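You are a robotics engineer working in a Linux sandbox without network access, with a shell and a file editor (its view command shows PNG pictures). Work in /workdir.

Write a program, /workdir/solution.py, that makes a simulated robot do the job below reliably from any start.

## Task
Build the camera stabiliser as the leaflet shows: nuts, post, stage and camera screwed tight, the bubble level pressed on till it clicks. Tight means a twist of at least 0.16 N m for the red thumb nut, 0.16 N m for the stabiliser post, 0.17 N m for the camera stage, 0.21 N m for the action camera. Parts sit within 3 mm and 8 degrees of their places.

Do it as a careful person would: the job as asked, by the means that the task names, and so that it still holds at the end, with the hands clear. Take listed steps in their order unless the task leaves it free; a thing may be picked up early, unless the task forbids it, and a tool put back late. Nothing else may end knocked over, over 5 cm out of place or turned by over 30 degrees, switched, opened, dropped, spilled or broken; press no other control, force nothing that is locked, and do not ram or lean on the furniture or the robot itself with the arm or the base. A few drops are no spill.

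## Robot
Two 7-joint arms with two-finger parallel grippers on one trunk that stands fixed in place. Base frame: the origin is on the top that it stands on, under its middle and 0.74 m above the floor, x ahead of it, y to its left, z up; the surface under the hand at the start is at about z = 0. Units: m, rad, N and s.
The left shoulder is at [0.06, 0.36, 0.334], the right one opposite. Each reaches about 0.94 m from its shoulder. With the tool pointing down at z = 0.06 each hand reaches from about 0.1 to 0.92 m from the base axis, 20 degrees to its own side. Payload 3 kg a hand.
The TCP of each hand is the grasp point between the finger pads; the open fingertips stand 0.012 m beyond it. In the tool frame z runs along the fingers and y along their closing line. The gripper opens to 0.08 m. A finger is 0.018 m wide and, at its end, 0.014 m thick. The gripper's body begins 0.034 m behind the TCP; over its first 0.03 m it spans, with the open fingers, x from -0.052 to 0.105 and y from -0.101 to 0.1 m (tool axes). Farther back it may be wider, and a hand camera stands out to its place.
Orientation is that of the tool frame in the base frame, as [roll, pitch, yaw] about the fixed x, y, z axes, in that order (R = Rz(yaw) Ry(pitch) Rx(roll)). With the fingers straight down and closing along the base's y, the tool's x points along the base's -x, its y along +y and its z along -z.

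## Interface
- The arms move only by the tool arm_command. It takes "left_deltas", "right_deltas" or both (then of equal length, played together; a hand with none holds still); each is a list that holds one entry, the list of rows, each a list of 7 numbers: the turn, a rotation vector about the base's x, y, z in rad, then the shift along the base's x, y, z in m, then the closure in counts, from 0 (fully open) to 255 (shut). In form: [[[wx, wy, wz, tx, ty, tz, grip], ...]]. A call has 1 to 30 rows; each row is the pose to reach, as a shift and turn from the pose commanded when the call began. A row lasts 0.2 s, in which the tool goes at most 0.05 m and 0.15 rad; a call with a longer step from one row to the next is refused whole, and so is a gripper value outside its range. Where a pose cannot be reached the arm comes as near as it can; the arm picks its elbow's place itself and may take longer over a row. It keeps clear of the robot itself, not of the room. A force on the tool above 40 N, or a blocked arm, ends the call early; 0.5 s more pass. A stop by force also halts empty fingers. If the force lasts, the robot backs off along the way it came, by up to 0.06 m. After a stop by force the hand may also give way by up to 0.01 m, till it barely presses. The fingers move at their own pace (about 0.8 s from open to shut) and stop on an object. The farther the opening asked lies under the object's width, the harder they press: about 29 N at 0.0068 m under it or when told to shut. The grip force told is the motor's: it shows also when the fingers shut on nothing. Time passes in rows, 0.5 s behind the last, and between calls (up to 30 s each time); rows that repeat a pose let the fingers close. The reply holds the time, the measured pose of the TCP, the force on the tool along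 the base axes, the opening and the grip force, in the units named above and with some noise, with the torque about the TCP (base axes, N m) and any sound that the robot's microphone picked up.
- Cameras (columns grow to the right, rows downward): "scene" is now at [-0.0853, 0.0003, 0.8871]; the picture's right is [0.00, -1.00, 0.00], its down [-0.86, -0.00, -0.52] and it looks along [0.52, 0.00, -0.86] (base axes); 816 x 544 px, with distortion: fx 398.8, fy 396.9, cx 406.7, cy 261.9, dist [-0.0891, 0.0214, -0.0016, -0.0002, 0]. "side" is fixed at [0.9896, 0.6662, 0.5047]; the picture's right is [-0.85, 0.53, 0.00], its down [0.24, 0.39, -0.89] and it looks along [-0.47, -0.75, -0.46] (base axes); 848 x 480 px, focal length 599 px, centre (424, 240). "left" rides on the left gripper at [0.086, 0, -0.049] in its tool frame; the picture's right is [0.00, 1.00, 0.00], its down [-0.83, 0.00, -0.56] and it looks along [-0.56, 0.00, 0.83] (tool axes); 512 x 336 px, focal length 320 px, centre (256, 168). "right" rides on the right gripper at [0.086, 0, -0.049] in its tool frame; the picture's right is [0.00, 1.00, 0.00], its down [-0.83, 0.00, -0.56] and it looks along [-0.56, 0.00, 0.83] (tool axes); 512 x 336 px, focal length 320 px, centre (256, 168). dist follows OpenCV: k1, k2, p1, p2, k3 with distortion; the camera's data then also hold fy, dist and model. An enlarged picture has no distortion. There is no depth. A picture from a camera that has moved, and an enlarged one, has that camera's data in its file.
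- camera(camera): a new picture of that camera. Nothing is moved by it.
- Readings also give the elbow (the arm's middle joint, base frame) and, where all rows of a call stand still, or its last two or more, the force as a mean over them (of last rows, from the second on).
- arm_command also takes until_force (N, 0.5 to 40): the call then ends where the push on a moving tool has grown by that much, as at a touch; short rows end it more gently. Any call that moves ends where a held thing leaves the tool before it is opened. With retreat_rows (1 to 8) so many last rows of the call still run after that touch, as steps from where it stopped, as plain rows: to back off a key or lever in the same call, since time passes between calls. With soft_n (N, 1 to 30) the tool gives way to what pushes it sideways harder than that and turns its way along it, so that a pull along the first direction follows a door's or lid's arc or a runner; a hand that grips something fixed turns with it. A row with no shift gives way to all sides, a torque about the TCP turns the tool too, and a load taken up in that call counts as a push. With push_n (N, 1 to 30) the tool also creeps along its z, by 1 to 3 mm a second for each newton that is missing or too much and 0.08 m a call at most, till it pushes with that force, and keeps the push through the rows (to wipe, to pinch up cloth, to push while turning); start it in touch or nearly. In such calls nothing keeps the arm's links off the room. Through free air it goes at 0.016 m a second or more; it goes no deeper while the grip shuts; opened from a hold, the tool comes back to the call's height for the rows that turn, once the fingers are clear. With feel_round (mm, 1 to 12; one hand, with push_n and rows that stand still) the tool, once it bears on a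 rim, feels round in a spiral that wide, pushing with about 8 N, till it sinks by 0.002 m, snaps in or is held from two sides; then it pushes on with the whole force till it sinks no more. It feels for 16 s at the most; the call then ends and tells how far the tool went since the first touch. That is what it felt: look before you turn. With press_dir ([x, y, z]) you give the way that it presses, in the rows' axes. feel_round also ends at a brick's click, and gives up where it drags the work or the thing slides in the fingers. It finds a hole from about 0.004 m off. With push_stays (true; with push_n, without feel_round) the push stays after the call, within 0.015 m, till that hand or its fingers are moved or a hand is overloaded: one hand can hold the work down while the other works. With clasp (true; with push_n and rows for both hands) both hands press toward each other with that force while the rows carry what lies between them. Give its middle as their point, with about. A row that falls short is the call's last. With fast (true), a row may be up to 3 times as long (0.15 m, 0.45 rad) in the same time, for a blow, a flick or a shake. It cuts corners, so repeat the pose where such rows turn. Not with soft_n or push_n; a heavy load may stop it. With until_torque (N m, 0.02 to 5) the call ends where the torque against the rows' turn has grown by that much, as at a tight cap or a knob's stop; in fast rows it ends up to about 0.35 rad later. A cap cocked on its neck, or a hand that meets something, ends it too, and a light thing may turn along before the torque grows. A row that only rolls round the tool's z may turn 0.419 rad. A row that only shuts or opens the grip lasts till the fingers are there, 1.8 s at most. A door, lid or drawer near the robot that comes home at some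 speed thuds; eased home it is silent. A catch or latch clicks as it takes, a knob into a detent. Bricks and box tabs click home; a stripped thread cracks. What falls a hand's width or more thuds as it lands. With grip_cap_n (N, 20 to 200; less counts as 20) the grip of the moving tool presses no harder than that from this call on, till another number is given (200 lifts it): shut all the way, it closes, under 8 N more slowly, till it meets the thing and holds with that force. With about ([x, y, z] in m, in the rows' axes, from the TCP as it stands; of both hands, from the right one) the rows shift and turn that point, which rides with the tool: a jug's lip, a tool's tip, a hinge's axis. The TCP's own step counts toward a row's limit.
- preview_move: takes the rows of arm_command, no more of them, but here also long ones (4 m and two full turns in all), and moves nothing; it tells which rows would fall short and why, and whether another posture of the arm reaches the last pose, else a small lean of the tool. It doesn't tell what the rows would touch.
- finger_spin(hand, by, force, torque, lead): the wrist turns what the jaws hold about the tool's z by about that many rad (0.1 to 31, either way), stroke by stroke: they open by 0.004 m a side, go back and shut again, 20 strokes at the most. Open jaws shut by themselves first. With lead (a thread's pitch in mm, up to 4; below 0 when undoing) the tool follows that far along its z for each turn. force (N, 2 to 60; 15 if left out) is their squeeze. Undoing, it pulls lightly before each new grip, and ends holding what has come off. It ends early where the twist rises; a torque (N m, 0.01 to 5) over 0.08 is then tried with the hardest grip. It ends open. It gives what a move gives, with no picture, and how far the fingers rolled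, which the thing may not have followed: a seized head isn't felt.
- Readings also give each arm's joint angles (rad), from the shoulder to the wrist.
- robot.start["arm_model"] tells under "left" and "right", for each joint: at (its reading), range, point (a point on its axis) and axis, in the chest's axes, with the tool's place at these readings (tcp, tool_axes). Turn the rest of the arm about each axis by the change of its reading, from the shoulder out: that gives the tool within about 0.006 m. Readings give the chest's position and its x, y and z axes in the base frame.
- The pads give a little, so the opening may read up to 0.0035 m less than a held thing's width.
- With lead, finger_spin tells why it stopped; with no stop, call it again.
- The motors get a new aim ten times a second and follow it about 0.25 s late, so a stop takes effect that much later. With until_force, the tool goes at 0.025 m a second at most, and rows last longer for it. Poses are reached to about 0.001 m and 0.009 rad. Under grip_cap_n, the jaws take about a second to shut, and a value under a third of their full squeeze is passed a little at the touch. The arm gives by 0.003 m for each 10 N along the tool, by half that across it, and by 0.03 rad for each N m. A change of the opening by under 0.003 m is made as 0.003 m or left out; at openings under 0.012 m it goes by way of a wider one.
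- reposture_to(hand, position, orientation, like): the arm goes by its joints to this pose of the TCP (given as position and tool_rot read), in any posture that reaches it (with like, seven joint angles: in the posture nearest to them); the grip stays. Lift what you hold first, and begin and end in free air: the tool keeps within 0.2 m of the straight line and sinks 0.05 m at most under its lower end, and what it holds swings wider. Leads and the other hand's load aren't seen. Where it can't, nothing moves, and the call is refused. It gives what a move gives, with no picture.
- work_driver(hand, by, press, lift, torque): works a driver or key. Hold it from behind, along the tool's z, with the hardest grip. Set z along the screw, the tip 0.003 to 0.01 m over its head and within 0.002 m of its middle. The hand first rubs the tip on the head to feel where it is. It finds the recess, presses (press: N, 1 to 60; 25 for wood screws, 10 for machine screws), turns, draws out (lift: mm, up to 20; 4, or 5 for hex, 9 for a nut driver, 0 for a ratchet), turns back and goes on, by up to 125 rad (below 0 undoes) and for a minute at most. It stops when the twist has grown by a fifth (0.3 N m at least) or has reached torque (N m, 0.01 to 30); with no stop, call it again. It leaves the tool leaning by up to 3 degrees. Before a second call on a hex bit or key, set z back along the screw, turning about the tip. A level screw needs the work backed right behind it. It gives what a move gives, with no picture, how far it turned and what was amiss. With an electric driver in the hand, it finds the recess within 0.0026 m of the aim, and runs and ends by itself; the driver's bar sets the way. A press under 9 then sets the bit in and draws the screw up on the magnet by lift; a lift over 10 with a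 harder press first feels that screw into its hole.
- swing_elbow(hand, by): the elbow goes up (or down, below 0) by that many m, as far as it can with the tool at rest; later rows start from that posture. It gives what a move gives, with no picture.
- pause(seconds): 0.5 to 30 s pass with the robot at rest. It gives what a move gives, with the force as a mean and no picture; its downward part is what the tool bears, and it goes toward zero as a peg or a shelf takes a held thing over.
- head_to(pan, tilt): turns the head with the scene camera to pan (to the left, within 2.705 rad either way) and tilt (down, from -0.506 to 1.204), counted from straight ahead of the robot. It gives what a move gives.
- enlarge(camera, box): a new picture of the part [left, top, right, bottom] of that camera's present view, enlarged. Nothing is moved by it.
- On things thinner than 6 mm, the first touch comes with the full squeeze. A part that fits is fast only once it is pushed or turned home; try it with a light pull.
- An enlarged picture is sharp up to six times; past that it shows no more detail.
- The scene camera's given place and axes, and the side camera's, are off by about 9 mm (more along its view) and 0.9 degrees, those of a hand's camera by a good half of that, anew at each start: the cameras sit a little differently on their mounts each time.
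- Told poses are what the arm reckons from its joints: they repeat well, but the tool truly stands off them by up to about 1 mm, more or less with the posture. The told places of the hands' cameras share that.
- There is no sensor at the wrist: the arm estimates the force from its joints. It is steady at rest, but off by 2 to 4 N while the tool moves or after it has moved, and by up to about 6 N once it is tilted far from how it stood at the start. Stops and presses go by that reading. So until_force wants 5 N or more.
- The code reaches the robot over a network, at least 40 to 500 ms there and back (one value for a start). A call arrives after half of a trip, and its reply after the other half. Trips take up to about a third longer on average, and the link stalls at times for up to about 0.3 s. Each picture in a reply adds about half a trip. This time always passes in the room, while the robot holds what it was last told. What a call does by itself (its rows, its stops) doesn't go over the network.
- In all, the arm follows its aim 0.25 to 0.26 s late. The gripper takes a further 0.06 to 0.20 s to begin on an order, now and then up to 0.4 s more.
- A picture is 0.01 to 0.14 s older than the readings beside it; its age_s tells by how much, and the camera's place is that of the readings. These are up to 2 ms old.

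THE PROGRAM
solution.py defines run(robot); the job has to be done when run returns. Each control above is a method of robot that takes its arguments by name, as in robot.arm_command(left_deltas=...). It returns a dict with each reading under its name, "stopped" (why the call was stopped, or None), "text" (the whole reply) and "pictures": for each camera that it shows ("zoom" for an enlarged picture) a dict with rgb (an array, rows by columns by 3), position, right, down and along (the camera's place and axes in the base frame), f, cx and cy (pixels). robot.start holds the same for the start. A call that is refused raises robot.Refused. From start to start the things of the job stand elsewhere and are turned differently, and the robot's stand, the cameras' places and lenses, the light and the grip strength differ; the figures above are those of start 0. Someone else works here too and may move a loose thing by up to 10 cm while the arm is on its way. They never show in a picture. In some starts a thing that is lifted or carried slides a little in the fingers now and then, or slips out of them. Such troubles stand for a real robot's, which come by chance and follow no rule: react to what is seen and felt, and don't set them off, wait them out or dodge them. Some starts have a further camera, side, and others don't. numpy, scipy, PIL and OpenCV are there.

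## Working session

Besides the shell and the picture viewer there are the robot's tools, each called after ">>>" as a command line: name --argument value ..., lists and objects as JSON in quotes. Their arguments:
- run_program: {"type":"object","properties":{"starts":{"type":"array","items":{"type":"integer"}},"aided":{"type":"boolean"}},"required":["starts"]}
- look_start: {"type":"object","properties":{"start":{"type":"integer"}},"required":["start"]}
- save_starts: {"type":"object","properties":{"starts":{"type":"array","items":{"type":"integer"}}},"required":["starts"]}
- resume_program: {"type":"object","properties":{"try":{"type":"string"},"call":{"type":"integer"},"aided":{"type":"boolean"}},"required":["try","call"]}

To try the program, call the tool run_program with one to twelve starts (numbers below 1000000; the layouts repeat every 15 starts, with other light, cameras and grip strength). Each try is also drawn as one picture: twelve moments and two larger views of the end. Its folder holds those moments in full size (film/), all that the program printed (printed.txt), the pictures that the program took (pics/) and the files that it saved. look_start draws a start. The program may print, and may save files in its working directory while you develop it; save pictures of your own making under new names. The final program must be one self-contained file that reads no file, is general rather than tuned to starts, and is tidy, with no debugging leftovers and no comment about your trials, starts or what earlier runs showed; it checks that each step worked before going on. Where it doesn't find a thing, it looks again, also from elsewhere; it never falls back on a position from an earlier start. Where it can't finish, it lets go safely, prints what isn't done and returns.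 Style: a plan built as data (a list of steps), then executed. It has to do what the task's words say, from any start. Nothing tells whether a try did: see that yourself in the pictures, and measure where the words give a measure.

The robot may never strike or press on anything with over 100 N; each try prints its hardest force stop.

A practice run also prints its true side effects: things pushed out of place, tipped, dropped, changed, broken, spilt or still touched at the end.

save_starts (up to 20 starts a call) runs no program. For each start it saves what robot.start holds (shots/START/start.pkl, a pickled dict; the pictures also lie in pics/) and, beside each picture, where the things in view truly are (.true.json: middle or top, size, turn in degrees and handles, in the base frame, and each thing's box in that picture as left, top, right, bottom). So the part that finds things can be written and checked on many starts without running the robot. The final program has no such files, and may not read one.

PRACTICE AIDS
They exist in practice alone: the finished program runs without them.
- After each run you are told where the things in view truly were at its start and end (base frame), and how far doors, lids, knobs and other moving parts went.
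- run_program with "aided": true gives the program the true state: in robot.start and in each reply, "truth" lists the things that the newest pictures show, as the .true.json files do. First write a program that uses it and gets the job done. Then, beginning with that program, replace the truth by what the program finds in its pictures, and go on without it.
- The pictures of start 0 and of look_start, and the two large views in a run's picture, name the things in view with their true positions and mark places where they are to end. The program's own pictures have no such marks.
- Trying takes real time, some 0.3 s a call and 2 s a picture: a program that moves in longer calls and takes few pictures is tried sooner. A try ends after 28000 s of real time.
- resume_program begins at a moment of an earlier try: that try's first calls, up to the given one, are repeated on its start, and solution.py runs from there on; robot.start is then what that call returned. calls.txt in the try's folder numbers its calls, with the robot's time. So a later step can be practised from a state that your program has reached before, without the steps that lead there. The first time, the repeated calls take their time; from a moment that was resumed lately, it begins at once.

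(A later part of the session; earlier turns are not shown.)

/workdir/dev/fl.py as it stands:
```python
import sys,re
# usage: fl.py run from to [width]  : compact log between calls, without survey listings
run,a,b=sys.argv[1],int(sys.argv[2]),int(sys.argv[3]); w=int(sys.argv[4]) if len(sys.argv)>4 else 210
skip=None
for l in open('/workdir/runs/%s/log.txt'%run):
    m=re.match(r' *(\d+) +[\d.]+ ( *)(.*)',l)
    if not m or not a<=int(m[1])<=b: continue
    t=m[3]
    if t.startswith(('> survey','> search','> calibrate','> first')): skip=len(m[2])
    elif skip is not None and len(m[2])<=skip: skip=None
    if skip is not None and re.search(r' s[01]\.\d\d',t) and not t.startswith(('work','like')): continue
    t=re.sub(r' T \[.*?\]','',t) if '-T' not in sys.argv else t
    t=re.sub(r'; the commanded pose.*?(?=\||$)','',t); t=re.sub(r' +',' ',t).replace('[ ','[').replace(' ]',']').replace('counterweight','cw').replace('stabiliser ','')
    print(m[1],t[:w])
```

```bash
cd /workdir && for f in runs/02[58]_*/log.txt; do echo -n "$(basename $(dirname $f)): "; awk '/=== STEP 13/{on=1} /=== STEP 14/{on=0} on&&/> line_up/{l=1} on&&/> sight|> survey/{l=0} on&&l&&/ work 0/{printf "%s ",$4}' $f; echo; done; cat dev/views.py; cat src/d_arm.py
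```

```text
025_start57: 0.41 
025_start58: 0.41 
025_start59: 
025_start60: 0.45 
025_start61: 0.27 0.27 
025_start62: 0.22 0.22 0.22 0.22 
025_start63: 0.34 0.34 
025_start64: 0.33 0.33 
025_start65: 0.38 0.38 0.38 
025_start66: 0.27 0.27 
025_start67: 0.40 0.40 
025_start68: 0.28 0.28 
028_start69: 0.21 0.20 
028_start70: 
028_start71: 0.16 0.16 0.16 0.16 0.17 0.17 0.16 0.16 0.16 0.16 0.16 0.16 0.16 0.16 0.16 0.16 0.17 0.17 0.18 0.18 0.19 0.18 
028_start72: 0.38 0.37 0.37 
028_start73: 0.23 0.23 
028_start74: 0.21 0.21 
028_start75: 0.45 
028_start76: 0.15 0.15 0.27 0.27 
028_start77: 0.20 0.20 
028_start78: 0.38 
028_start79: 0.38 
028_start80: 0.39 
exec(open('/workdir/dev/off.py').read())
import re
LENS=np.array([.086,0,-.049])
class Run:
    def __init__(s,run):
        s.run=run='/workdir/runs/'+run; s.st=eval(open(run+'/state02.txt').read()); st=s.st['start']; s.b={}; s.lens={}
        for k in ('left','right'):
            P=Pose(st[k+'_position'],Rotation.from_euler('xyz',st[k+'_tool_rot']).as_matrix()); c=camera_pose(st['pictures'][k])
            s.b[k[0]]=c.p-P(LENS); s.lens[k[0]]=Pose(LENS,P.R.T@c.R)
        enl=[int(l.split()[0]) for l in open(run+'/calls.txt') if 'enlarge' in l]
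        s.pic=dict(zip(enl,[d for d in pics(run) if 'zoom' in d['file']])); s.log=open(run+'/log.txt').read().split('\n')
        s.side={}; s.gap={}
        for l in s.log:
            m=re.match(r' *(\d+) +[\d.]+ +\. (\w) .* gap (\S+)',l)
            if m: s.side[int(m[1])+1]=m[2]; s.gap[int(m[1])+1]=float(m[3])*MM
        s.mount={k:Pose(*c[0]) for k,c in zip('rl',s.st['cams'])}; s.col={k:c[1] for k,c in zip('rl',s.st['cams'])}
    def view(s,n,fix=True):
        k=s.side[n]; d=dict(s.pic[n]); d['position']=np.array(d['position'])-s.b[k]*fix
        v=view_of(d,s.mount[k],s.col[k]); v.tool=v.told@s.lens[k].inverse()
        v.in_the_way=[Thing(FINGER,v.tool@upright(Y*side*s.gap[n]/2,np.arccos(side))) for side in (1,-1)]
        return v
    def calibration(s,k):
        a=[int(l.split()[0]) for l in s.log if '> calibrate '+k in l][0]; b=[int(l.split()[0]) for l in s.log if ' mount [' in l and int(l.split()[0])>a][0]
        return [n for n in s.pic if a<n<=b and s.side.get(n)==k]
    def things(s,key): return [Thing(KINDS[n],Pose(p,R),sc) for n,p,R,sc in s.st[key]]
# ---------------------------------------------------------------------------- the robot

FULL_GAP, FINGERTIP, PALM = 0.08, 0.012, 0.034
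HAND_CAMERA = (0.086, 0, -0.049)
DOWN = np.diag([-1.0, 1.0, -1.0])
ROW_SHIFT, ROW_TURN, ROW_ROLL, MOST_ROWS = 0.045, 0.14, 0.41, 30
REST_POSTURE = [-0.35, -0.52, -0.32, 2.48, -0.17, 1.15, 0.03]
SAFE_HEIGHT = 0.38


@lru_cache(maxsize=None)
def hand_spheres(gap_mm):
    """Spheres that fill the hand: rows of x, y, z and radius in the tool's frame."""
    rows = []
    for side, z in product((1, -1), (10, 4, -2, -8, -15, -22, -29)):
        thickness = 14 + 0.28 * (10 - z)
        rows += [(x, side * (gap_mm / 2 + y), z, 2) for x in (-7, 7) for y in (2, thickness - 2)]
        rows += [(0, side * (gap_mm + thickness) / 2, min(z, 5), 7)]
    rows += [(x, y, -47, 13) for x in (-9, 9) for y in np.linspace(-89, 89, 16)]
    rows += [(0, y, z, 30) for z in (-66, -84) for y in np.linspace(-73, 73, 9)]
    rows += [(-38, y, z, 16) for y in (-8, 8) for z in (-63, -74)] + [(-49, y, -48, 4) for y in (-16, 0, 16)]
    rows += [(94, 0, -62, 25), (74, 0, -75, 15), (55, 0, -86, 15), (36, 0, -93, 15)]
    rows += [(0, y, -132, 32) for y in (-60, 60)] + [(0, 0, z, 50) for z in range(-130, -290, -30)]
    return np.array(rows) * MM


def placed(spheres, poses):
    return np.vstack([np.c_[pose(spheres[:, :3]), spheres[:, 3]] for pose in poses])


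def hand_at(pose, gap):
    return placed(hand_spheres(round(gap / MM)), [pose])


def distance_between(spheres, points):
    return (norm(spheres[:, None, :3] - points) - spheres[:, 3:]).min()


def lean_and_roll(a, b):
    """The turn from a to b, split into a swing of the z axis and a roll about it."""
    lean = swing(a.axis, b.axis)
    return lean, turn_vector(b.R @ (turn(lean) @ a.R).T) @ b.axis


def line(a, b, shift=ROW_SHIFT, angle=ROW_TURN, winding=0):
    """Evenly spaced poses after a, up to b, with so many more whole rolls on the way."""
    lean, roll = lean_and_roll(a, b)
    roll += winding * 2 * np.pi
    count = int(max(norm(b.p - a.p) / shift, np.hypot(norm(lean), roll) / angle)) + 1
    return [Pose(a.p + (b.p - a.p) * s, turn(lean * s) @ turn(a.axis * roll * s) @ a.R)
            for s in np.arange(1, count + 1) / count]


def raised(pose, height):
    return pose.shifted(Z * max(0.0, height - pose.p[2]))


class Chain:
    """The kinematics of an arm."""

    def __init__(self, model, chest):
        self.zero, self.range = np.array(model["at"]), np.array(model["range"])
        self.points, self.axes = chest(model["point"]), unit(np.array(model["axis"])) @ chest.R.T
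        self.tool = chest @ Pose(model["tcp"], Rotation.from_matrix(np.transpose(model["tool_axes"])).as_matrix())

    def forward(self, q):
        """The tool's pose, and a point on each joint's axis with its direction."""
        link, points, axes = Pose(), [], []
        for point, axis, angle in zip(self.points, self.axes, q - self.zero):
            points.append(link(point))
            axes.append(link.R @ axis)
            R = turn(axis * angle)
            link = link @ Pose(point - R @ point, R)
        return link @ self.tool, np.array(points), np.array(axes)

    def follow(self, q, poses):
        """The last posture and the spheres that the arm sweeps; no posture if out of reach."""
        swept = []
        for pose in poses:
            before = q
            for _ in range(2):
                tool, points, axes = self.forward(q)
                J = np.vstack([np.cross(axes, tool.p - points).T, axes.T])
                miss = np.r_[pose.p - tool.p, cv2.Rodrigues(pose.R @ tool.R.T)[0].ravel()]
                q = q + J.T @ np.linalg.solve(J @ J.T + 1e-6 * np.eye(6), miss)
            at_limit = (q < self.range[:, 0] + 0.08) & (q < before) | (q > self.range[:, 1] - 0.08) & (q > before)
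            if at_limit.any() or q[3] < min(0.7, before[3]) or np.abs(q - before).max() > 0.4:
                return None, None
            forearm, inward = np.linspace(points[3], points[5], 6), -axes[5] * np.sign(points[1, 1])
            swept += [np.linspace(points[1], points[3], 5), forearm + 0.075 * inward, forearm - 0.015 * inward,
                      points[6:]]
        return q, np.insert(np.vstack(swept), 3, 0.06, axis=1)


class Course:
    """A motion that is played through on the models. It is false once it has met an obstacle."""

    def __init__(self, arm, gap=None):
        self.arm, self.pose, self.q, self.load = arm, arm.pose, arm.q, arm.load
        self.gap, self.rows, self.in_reach = gap or arm.gap, [], True
        self.own_base, self.other_arm = arm.middle_line()[:6], arm.other.middle_line()

    def __bool__(self):
        return self.q is not None

    def but(self, **changes):
        course = copy(self)
        vars(course).update(changes)
        return course

    def is_clear(self, poses, margin, close_to=()):
        spheres = hand_spheres(round(self.gap / MM))
        if self.load and not close_to:
            hull = self.load.hull[::len(self.load.kind.hull) // 80 + 1]
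            spheres = np.vstack([spheres, np.insert(hull, 3, MM, axis=1)])
        return self.arm.bench.is_clear(placed(spheres, poses), margin, close_to)

    def straight(self, goal, margin=CLOSE, close_to=(), winding=0):
        if not (self and self.is_clear([goal], margin, close_to)
                and self.is_clear(line(self.pose, goal, 0.01, 0.08, winding), margin, close_to)):
            return self.but(q=None)
        rows = line(self.pose, goal, winding=winding)
        q, links = self.arm.chain.follow(self.q, rows)
        if q is None:
            return self.but(q=None, in_reach=False)
        hand = placed(hand_spheres(80)[::3], rows)
        if not (self.arm.bench.is_clear(links, margin) and distance_between(hand, self.own_base) > 0.11
                and distance_between(np.vstack([hand, links]), self.other_arm) > 0.135):
            return self.but(q=None)
        return self.but(pose=goal, q=q, rows=[*self.rows, *rows, goal])

    def into_the_open(self):
        """Steps aside from the work if it overhangs the hand."""
        bench = self.arm.bench
        if bench.built and not self.is_clear(line(self.pose, raised(self.pose, SAFE_HEIGHT), 0.02), HAIR):
            aside = self.pose.shifted(0.07 * unit((self.pose.p - bench.foot.pose.p) * (1, 1, 0)))
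            return self.straight(aside, HAIR) or self
        return self

    def travel(self, goal, margin=WIDE):
        """Up, across and down, as low as the things on the way allow."""
        if not self or not self.is_clear([goal], CLOSE):
            return self.but(q=None)
        start = self.into_the_open()
        for winding in (0, -np.sign(lean_and_roll(start.pose, goal)[1])):
            lowest = min(start.pose.p[2], goal.p[2])
            for height in np.arange(lowest, max(lowest, SAFE_HEIGHT) + 0.05, 0.04):
                up, over = raised(start.pose, height), raised(goal, height)
                course = start.straight(up, HAIR) if height > start.pose.p[2] else start
                course = course.straight(over, margin, winding=winding)
                course = course.straight(goal) if height > goal.p[2] else course
                if course:
                    return course
                if not course.in_reach:
                    break
        return self.but(q=None)

    def roll_room(self, sense):
        """How far the wrist can still roll, anticlockwise (1) or clockwise (-1) seen from above."""
        rising = int(sense * self.arm.chain.forward(self.q)[2][6, 2] > 0)
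        return max(0.0, abs(self.arm.chain.range[6, rising] - self.q[6]) - 0.15)


class Camera:
    def __init__(self, robot, name, bench):
        self.robot, self.name, self.bench = robot, name, bench
        picture = robot.start["pictures"][name]
        self.f, self.size = picture["f"], np.array(picture["rgb"].shape[1::-1])
        self.centre = np.array([picture["cx"], picture["cy"]])
        self.mount, self.mat_colour = Pose(), MAT_COLOUR * 255

    def enlarge(self, told, points):
        """An enlarged picture of some points, from the camera's told pose."""
        local = (told @ self.mount).local(points)
        pixels = np.clip(self.centre + self.f * local[:, :2] / np.maximum(local[:, 2:], 0.01), 0, self.size)
        half = self.size / 2 * np.clip((np.ptp(pixels, axis=0) / self.size).max(), 1 / 6, 1)
        middle = np.clip((pixels.min(0) + pixels.max(0)) / 2, half, self.size - half)
        box = np.r_[middle - half, middle + half].round().astype(int).tolist()
        return self.robot.enlarge(camera=self.name, box=box)["pictures"]["zoom"]

    def view(self, picture):
        return View(picture, self.mount, self.mat_colour)

    def balance(self, view):
        """Takes the mat's colour from a view that shows enough of it."""
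        pixels = np.array(list(product(np.linspace(0.05, 0.95, 16), repeat=2))) * view.size
        points = view.on_plane(pixels, MAT_HEIGHT + MM)
        bare = (self.bench.outside(points) < -0.015) & view.in_sight(points, self.bench.things)
        if bare.mean() > 0.25:
            view.mat_colour = self.mat_colour = view.colour_at(points[bare])
        return view


class Arm:
    def __init__(self, robot, side, bench):
        self.robot, self.side, self.bench, start = robot, side, bench, robot.start
        chest = Pose(start["chest position"], np.transpose(start["chest axes"]))
        self.chain = Chain(start["arm_model"][side], chest)
        self.shoulder, self.other, self.clicked = self.chain.points[1], None, False
        self.read(start)
        self.aim, self.closure = self.pose, 0.0  # what was last commanded
        self.load = None                         # the held part, in the tool's frame
        self.camera, self.calibrated = Camera(robot, side, bench), False
        self.lens = Pose(HAND_CAMERA, self.pose.R.T @ camera_pose(start["pictures"][side]).R)
        outward = np.sign(self.shoulder[1])
        self.berth = Pose(self.shoulder * (1, 1, 0) + (0.3, 0.26 * outward, 0.36), turn(Z * 0.6 * outward) @ DOWN)

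    def read(self, reply):
        def own(name):
            return np.array(reply[f"{self.side}_{name}"])

        self.pose = Pose(own("position"), Rotation.from_euler("xyz", own("tool_rot")).as_matrix())
        self.q, self.gap = own("joint angles"), float(own("finger_gap"))
        self.force, self.torque = own("wrist_force"), own("ft_torque")
        self.clicked |= "click" in reply["text"] or "snap" in reply["text"]

    def middle_line(self):
        """Points along the arm, from its base to its wrist."""
        corners = [self.shoulder * (1, 1, 0), *self.chain.forward(self.q)[1][1:6:2]]
        return np.vstack([np.linspace(a, b, 6) for a, b in zip(corners, corners[1:])])

    def follow(self, poses, **options):
        """Sends poses as rows. Returns why the arm was stopped, if it was."""
        for first in range(0, len(poses), MOST_ROWS):
            chunk = poses[first:first + MOST_ROWS]
            rows = [[*turn_vector(pose.R @ self.aim.R.T).tolist(), *(pose.p - self.aim.p).tolist(), self.closure]
                    for pose in chunk]
            reply = self.robot.arm_command(**{f"{self.side}_deltas": [rows]}, **options)
            self.read(reply)
            if reply["stopped"] and "until_force" in options and len(poses) > 1:
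                way = unit(chunk[-1].p - self.aim.p)
                self.aim = self.aim.shifted(way * (way @ (self.pose.p - self.aim.p)))
            else:
                self.aim = self.pose if reply["stopped"] or "push_n" in options else chunk[-1]
            if self.load and (self.gap < 0.004 or "left the tool" in str(reply["stopped"])):
                name, self.load = self.load.kind.name, None
                raise Failed(f"the {name} slipped out of the fingers")
            if reply["stopped"]:
                return reply["stopped"]
        return None

    def go(self, goal, shift=ROW_SHIFT, **options):
        return self.follow(line(self.aim, goal, shift), **options)

    def run(self, course):
        if not course:
            raise Failed("found no free way")
        if not self.load:
            self.closure = closure_for(course.gap)
        self.relax()
        if self.follow(course.rows) or norm(self.pose.p - course.pose.p) > 0.006:
            raise Failed("the arm was held up on its way")

    def relax(self):
        """In free air: takes the measured pose for the commanded one if the two have parted."""
        if norm(self.pose.p - self.aim.p) > 1.3 * MM or norm(turn_vector(self.pose.R @ self.aim.R.T)) > 0.6 * DEG:
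            self.aim = self.pose

    def settle(self, goal, tip):
        """Comes down to a pose in free air, and again till a point of the tool is well placed."""
        self.go(goal, 0.01)
        for _ in range(2):
            miss = (self.pose(tip) - goal(tip)) * (1, 1, 0)
            if norm(miss) > 0.5 * MM:
                self.aim = self.aim.shifted(0.7 * miss)
                self.follow([goal.shifted(Z * z * MM) for z in (6, 6, 3, 0)])

    def set_gap(self, gap):
        self.closure = closure_for(gap)
        self.follow([self.aim])

    def roll(self, angle, rate=ROW_ROLL, sink=0.0, about=None, **options):
        """Turns about the upright through a point, or through the tool, and sinks meanwhile."""
        about = self.aim.p if about is None else about
        if norm((about - self.aim.p)[:2]) > 0.1 * MM or angle_between(self.aim.axis, -Z) > DEG:
            rate = min(rate, ROW_TURN)
        count = int(abs(angle) / rate) + 1
        return self.follow([self.aim.turned(Z * angle * s, about).shifted(-Z * sink * s)
                            for s in np.arange(1, count + 1) / count], **options)

    def snap(self, points):
        """A view of some points from the hand, placed by the arm's own reckoning."""
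        picture = self.camera.enlarge(self.pose @ self.lens, points)
        tool = Pose(self.pose.p, camera_pose(picture).R @ self.lens.R.T)
        view = self.camera.view({**picture, "position": tool(HAND_CAMERA)})
        view.tool = tool
        view.in_the_way = [Thing(FINGER, view.tool @ upright(Y * side * self.gap / 2, np.arccos(side)))
                           for side in (1, -1)]
        return self.camera.balance(view)

    def park(self):
        """Takes the hand out of the head camera's view and the other arm's way."""
        if norm(self.pose.p - self.berth.p) > 0.01:
            self.aim = self.pose
            self.follow(Course(self).into_the_open().rows)
            inward = unit((self.shoulder - self.pose.p) * (1, 1, 0))
            beyond_reach = max(0.0, norm((self.shoulder - self.pose.p)[:2]) - 0.65)
            over = raised(self.pose, SAFE_HEIGHT - 0.1)
            self.follow(line(self.aim, over) + line(over, raised(over, SAFE_HEIGHT).shifted(inward * beyond_reach)))
            angles = Rotation.from_matrix(self.berth.R).as_euler("xyz")
            try:
                self.read(self.robot.reposture_to(hand=self.side, position=self.berth.p.tolist(),
                                                  orientation=angles.tolist(), like=REST_POSTURE))
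            except self.robot.Refused:
                self.run(Course(self).travel(self.berth))
            self.aim = self.pose


def closure_for(gap):
    return float(np.clip(255 * (1 - gap / FULL_GAP), 0, 255))
```

```bash
cd /workdir && grep -n "FAILED" runs/028_start72/log.txt runs/028_start79/log.txt | cut -c1-140; grep -n "stopped" runs/028_start79/log.txt | grep -v "_torque\|_force" | cut -c1-330; python dev/fl.py 028_start72 53 110 200 | grep -v "^[0-9]* work 0\|likeness" | head -80
```

```text
runs/028_start72/log.txt:143:   69  139.1   FAILED the large counterweight slipped out of the fingers
runs/028_start72/log.txt:274:  140  272.9    FAILED the arm was held up on its way
runs/028_start72/log.txt:275:  140  272.9   FAILED the arm was held up on its way
runs/028_start72/log.txt:312:  153  309.1    FAILED the large counterweight has moved
runs/028_start72/log.txt:313:  153  309.1   FAILED the large counterweight has moved
runs/028_start79/log.txt:428:  262  691.1   FAILED found no way to take the red thumb nut
196:  111  210.4     . r  n1 g255 p [ 289.2 -277.6   16.3] yaw 3.6 tilt 30.3 F [1.1, 1.7, -0.5] T [-0.03, 0.1, 0.09] gap 43.9 gf 35 el 0.62 q  stops so far: 1, the hardest at 40 N | stopped in row 1: the force on the tool passed its limit at 40 N (the readings are from after the stop); 
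800:  528 1158.3   . l  n4 g255 torque=0.22 p [495.1  -1.  170.9] yaw 58.3 tilt 0.5 F [1.5, -0.3, -0.3] T [-0.01, 0.04, 0.1] gap 14.0 gf 35 el 0.52 q  stops so far: 1, the hardest at 40 N | stopped in row 4: T; 
53 . r n11 g255 p [562.7 -28.8 104.2] yaw 52.5 tilt 0.1 F [-0.6, -1.3, -0.1] gap 0.0 gf 27 el 0.56 q [-0. 0.6 0.6 2. -0.5 0.7 -0.] stopped in row 6: the held thing left the tool; 
53 > free_hands
54 . r n1 g216 p [562.9 -29.3 104.1] yaw 52.7 tilt 0.1 F [-0.3, -1.1, 0.0] gap 12.0 gf 0 el 0.56 q 
55 . r n3 g216 p [562.9 -29.5 159.3] yaw 52.7 tilt 0.1 F [-1.1, -0.3, 0.1] gap 12.0 gf 0 el 0.58 q 
55 > survey
56 . r n6 g216 p [562.5 -29.4 379.8] yaw 52.6 tilt 0.1 F [-1.1, -1.0, -0.8] gap 12.0 gf 0 el 0.63 q 
57 . r repo n1 g0 p [359.3 -620.7 360.1] yaw -34.2 tilt 0.1 F [-0.3, 0.3, 0.1] gap 12.0 gf 0 el 0.65 q 
59 === STEP 2 put on a large cw wall 182
59 > fetch 
59 > examine right large cw
60 . r n16 g0 p [557.3 -61.2 137.8] yaw -0.0 tilt 0.3 F [-1.3, -1.8, 0.0] gap 80.0 gf 0 el 0.60 q [0.3 0.4 0.3 2.1 -0.2 0.7 0.7] 
62 . r n13 g0 p [587.5 -67.1 104.4] yaw 89.8 tilt 0.5 F [-1.7, -0.6, 1.5] gap 80.0 gf 0 el 0.56 q [0. 0.6 0.5 2. -0.4 0.7 -0.8] 
63 large cw [587.2 -61.6 12.] yaw -0.5 tilt 0.0 s0.54 | err [0.2 0.4 0.] true yaw 47.0 tilt 0
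63 > grip right large cw 
64 . r n5 g63 p [586.7 -62.4 80.1] yaw 59.5 tilt 0.2 F [-1.0, -0.1, 0.4] gap 59.9 gf 0 el 0.55 q 
66 . r n1 g63 p [587. -62.4 70.7] yaw 59.6 tilt 0.2 F [-2.8, 0.0, -0.1] gap 59.9 gf 0 el 0.55 q 
67 . r n5 g63 _force=8 p [586.5 -62.2 25.8] yaw 59.7 tilt 0.2 F [-0.5, 0.1, 1.6] gap 59.9 gf 0 el 0.52 q 
68 . r n1 g255 p [586.5 -62.9 25.5] yaw 59.6 tilt 0.2 F [-0.6, -0.1, 1.5] gap 45.2 gf 39 el 0.52 q 
68 grasp [587.2 -61.6 25.5] yaw -120.5 tilt 180.0 gap 60 margin 18 cost 0.26 load [-1. 0. 13.6] yaw -119.9 tilt 179.8
69 . r n3 g255 p [586. -62.8 45.1] yaw 59.7 tilt 0.3 F [-0.2, -0.9, 0.2] gap 30.0 gf 0 el 0.54 q stopped in row 3: the held thing left the tool; 
69 FAILED the large cw slipped out of the fingers
69 > free_hands
70 . r n1 g121 p [586. -62.8 45.1] yaw 59.7 tilt 0.3 F [-0.1, -1.0, 0.3] gap 41.9 gf 0 el 0.54 q 
71 . r n3 g121 p [585.2 -63.1 100.] yaw 59.6 tilt 0.3 F [-0.4, -0.5, 1.3] gap 41.9 gf 0 el 0.57 q 
71 > survey
72 . r n8 g121 p [585.2 -63.1 380.6] yaw 59.7 tilt 0.3 F [-0.2, 0.2, 0.1] gap 41.9 gf 0 el 0.63 q 
73 . r repo n1 g0 p [359.5 -620.6 359.9] yaw -34.5 tilt 0.1 F [-0.7, -0.5, -0.1] gap 41.9 gf 0 el 0.65 q 
75 === STEP 2 put on a large cw wall 213
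75 > fetch 
75 > examine right large cw
76 . r n16 g0 p [556.5 -60.9 137.2] yaw 0.0 tilt 0.2 F [-0.9, -0.3, -0.1] gap 80.0 gf 0 el 0.60 q [0.3 0.4 0.3 2.1 -0.2 0.7 0.7] 
78 . r n13 g0 p [586.1 -67.1 104.7] yaw 90.0 tilt 0.3 F [-1.3, -0.8, 1.0] gap 80.0 gf 0 el 0.56 q [0. 0.6 0.5 2. -0.4 0.7 -0.8] 
79 large cw [586.4 -61.2 12.] yaw -179.2 tilt 0.0 s0.54 | err [0.4 0.8 0.] true yaw 48.0 tilt 0
79 > grip right large cw 
80 . r n7 g63 p [586.8 -60.9 80.5] yaw 45.8 tilt 0.3 F [-0.5, 0.4, 0.0] gap 59.9 gf 0 el 0.56 q 
82 . r n1 g63 p [585.9 -60.6 70.6] yaw 45.9 tilt 0.3 F [-1.1, -0.2, 1.8] gap 59.9 gf 0 el 0.55 q 
83 . r n5 g63 _force=8 p [586.3 -60.3 26.] yaw 45.9 tilt 0.3 F [-1.1, -0.3, 0.5] gap 59.9 gf 0 el 0.52 q 
84 . r n1 g255 p [586.2 -60.5 25.8] yaw 45.9 tilt 0.2 F [-1.0, -0.5, 0.5] gap 43.6 gf 39 el 0.52 q 
84 grasp [586.4 -61.2 25.5] yaw -134.2 tilt 180.0 gap 60 margin 18 cost 0.26 load [0.8 0. 13.8] yaw 45.1 tilt 179.8
85 . r n3 g255 p [587.1 -61.3 45.1] yaw 45.9 tilt 0.3 F [-2.1, -0.2, -1.8] gap 43.6 gf 39 el 0.54 q 
86 . r n2 g255 p [586.1 -60.8 80.5] yaw 45.9 tilt 0.3 F [-1.5, -0.9, -1.2] gap 43.6 gf 39 el 0.56 q 
87 . r n7 g255 p [496.4 73. 125.1] yaw 0.4 tilt 0.1 F [-1.3, -0.4, -0.3] gap 43.6 gf 39 el 0.57 q 
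87 > thread_on right 
87 > line_up right 
88 tip [495.3 72.8 65.8] home [495.9 72.3 37.8] yaw -179.6 tilt 179.8 load [0.7 0.4 13.8] yaw 45.1 tilt 179.8 foot [495.5 0.8 12.] yaw 90.1 tilt 0.0
89 . r n5 g255 p [496.4 73.3 83.2] yaw 0.5 tilt 0.2 F [-0.9, -0.3, -0.7] gap 43.6 gf 39 el 0.56 q 
90 . r n4 g255 p [496. 71.9 82.2] yaw 0.4 tilt 0.2 F [-0.3, -1.0, -1.0] gap 43.6 gf 39 el 0.56 q 
91 . r n9 g255 _force=8 p [496.2 72. 61.5] yaw 0.4 tilt 0.2 F [-1.4, -0.5, 0.7] gap 43.6 gf 39 el 0.54 q [0.6 0.6 0.2 2. -0.2 0.6 0.9] stopped in row 6: F was asked
92 . r n1 g77 p [496.2 71.9 61.4] yaw 0.4 tilt 0.2 F [-1.1, -0.6, 0.4] gap 55.5 gf 0 el 0.54 q 
93 . r n3 g77 p [495.8 71.9 116.8] yaw 0.5 tilt 0.2 F [-1.4, -0.1, 0.9] gap 55.5 gf 0 el 0.57 q 
93 > sight right large cw
94 . r n2 g0 p [482.8 72.3 148.6] yaw -0.0 tilt 0.2 F [-0.2, -0.5, 0.9] gap 80.0 gf 0 el 0.59 q 
95 height -0.8 True large cw [495. 72.9 23.2] yaw 90.1 tilt 0.0 s0.58 | err [-0. 0.9 -0.8] true yaw 2.0 tilt 0 foot foot [495.1 0.7 12.] yaw 90.1 tilt 0.0 s0.00 | err [0.1 0.7 -0.1] true yaw 90.0 tilt 0
95 === STEP 3 put on a large cw wall 257
95 > fetch 
95 > examine right large cw
96 . r n8 g0 p [353.6 -199.7 137.6] yaw -0.0 tilt 0.2 F [-1.5, 0.0, 0.2] gap 80.0 gf 0 el 0.66 q 
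98 . r n13 g0 p [384.2 -205.8 104.6] yaw 89.9 tilt 0.3 F [-1.2, -1.1, 0.6] gap 80.0 gf 0 el 0.65 q [0.5 -0. -0. 2.9 0. 0.3 -1.1] 
99 large cw [385. -198.7 12.] yaw 179.3 tilt 0.0 s0.57 | err [-0. 0.3 0.] true yaw -1.0 tilt 0
99 > grip right large cw 
100 . r n9 g63 p [385.2 -198.9 80.1] yaw 29.4 tilt 0.3 F [-1.0, -0.6, 0.0] gap 60.1 gf 0 el 0.64 q [0.5 0.1 -0. 2.8 0. 0.2 -0.1] 
102 . r n1 g63 p [385. -199. 70.3] yaw 29.5 tilt 0.3 F [-1.5, -1.0, 0.7] gap 60.1 gf 0 el 0.64 q 
103 . r n5 g63 _force=8 p [384.6 -198.5 25.4] yaw 29.5 tilt 0.3 F [-0.9, -0.8, 1.1] gap 60.1 gf 0 el 0.61 q 
104 . r n1 g255 p [384.6 -198.4 25.6] yaw 29.5 tilt 0.3 F [-0.8, -0.5, 1.2] gap 44.5 gf 39 el 0.61 q 
104 grasp [385. -198.7 25.5] yaw -150.7 tilt 180.0 gap 60 margin 18 cost 0.26 load [-0.3 0. 13.7] yaw 30.2 tilt 179.7
105 . r n3 g255 p [384.5 -198.4 45.3] yaw 29.5 tilt 0.3 F [-1.5, 0.3, -1.2] gap 44.5 gf 39 el 0.62 q 
106 . r n2 g255 p [384.2 -198.3 80.8] yaw 29.5 tilt 0.3 F [-1.1, -1.3, -2.5] gap 44.5 gf 39 el 0.64 q 
107 . r n5 g255 p [495.2 -71.5 124.7] yaw 0.2 tilt 0.5 F [-1.4, -0.4, -0.9] gap 44.5 gf 39 el 0.62 q 
107 > thread_on right 
107 > line_up right 
108 tip [494.9 -71. 65.8] home [494.6 -71.5 37.9] yaw -179.8 tilt 179.6 load [-0.3 0.4 13.9] yaw 30.2 tilt 179.6 foot [495. 1. 12.] yaw 90.0 tilt 0.0
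109 . r n5 g255 p [494.8 -71.7 82.7] yaw 0.3 tilt 0.5 F [-2.0, -0.8, -0.3] gap 44.5 gf 39 el 0.60 q 
110 . r n9 g255 _force=8 p [495.2 -71.6 37.7] yaw 0.2 tilt 0.5 F [-1.2, -0.7, -0.8] gap 44.5 gf 39 el 0.57 q [0.7 0.5 -0.1 2.3 0.1 0.4 0.5] 
```

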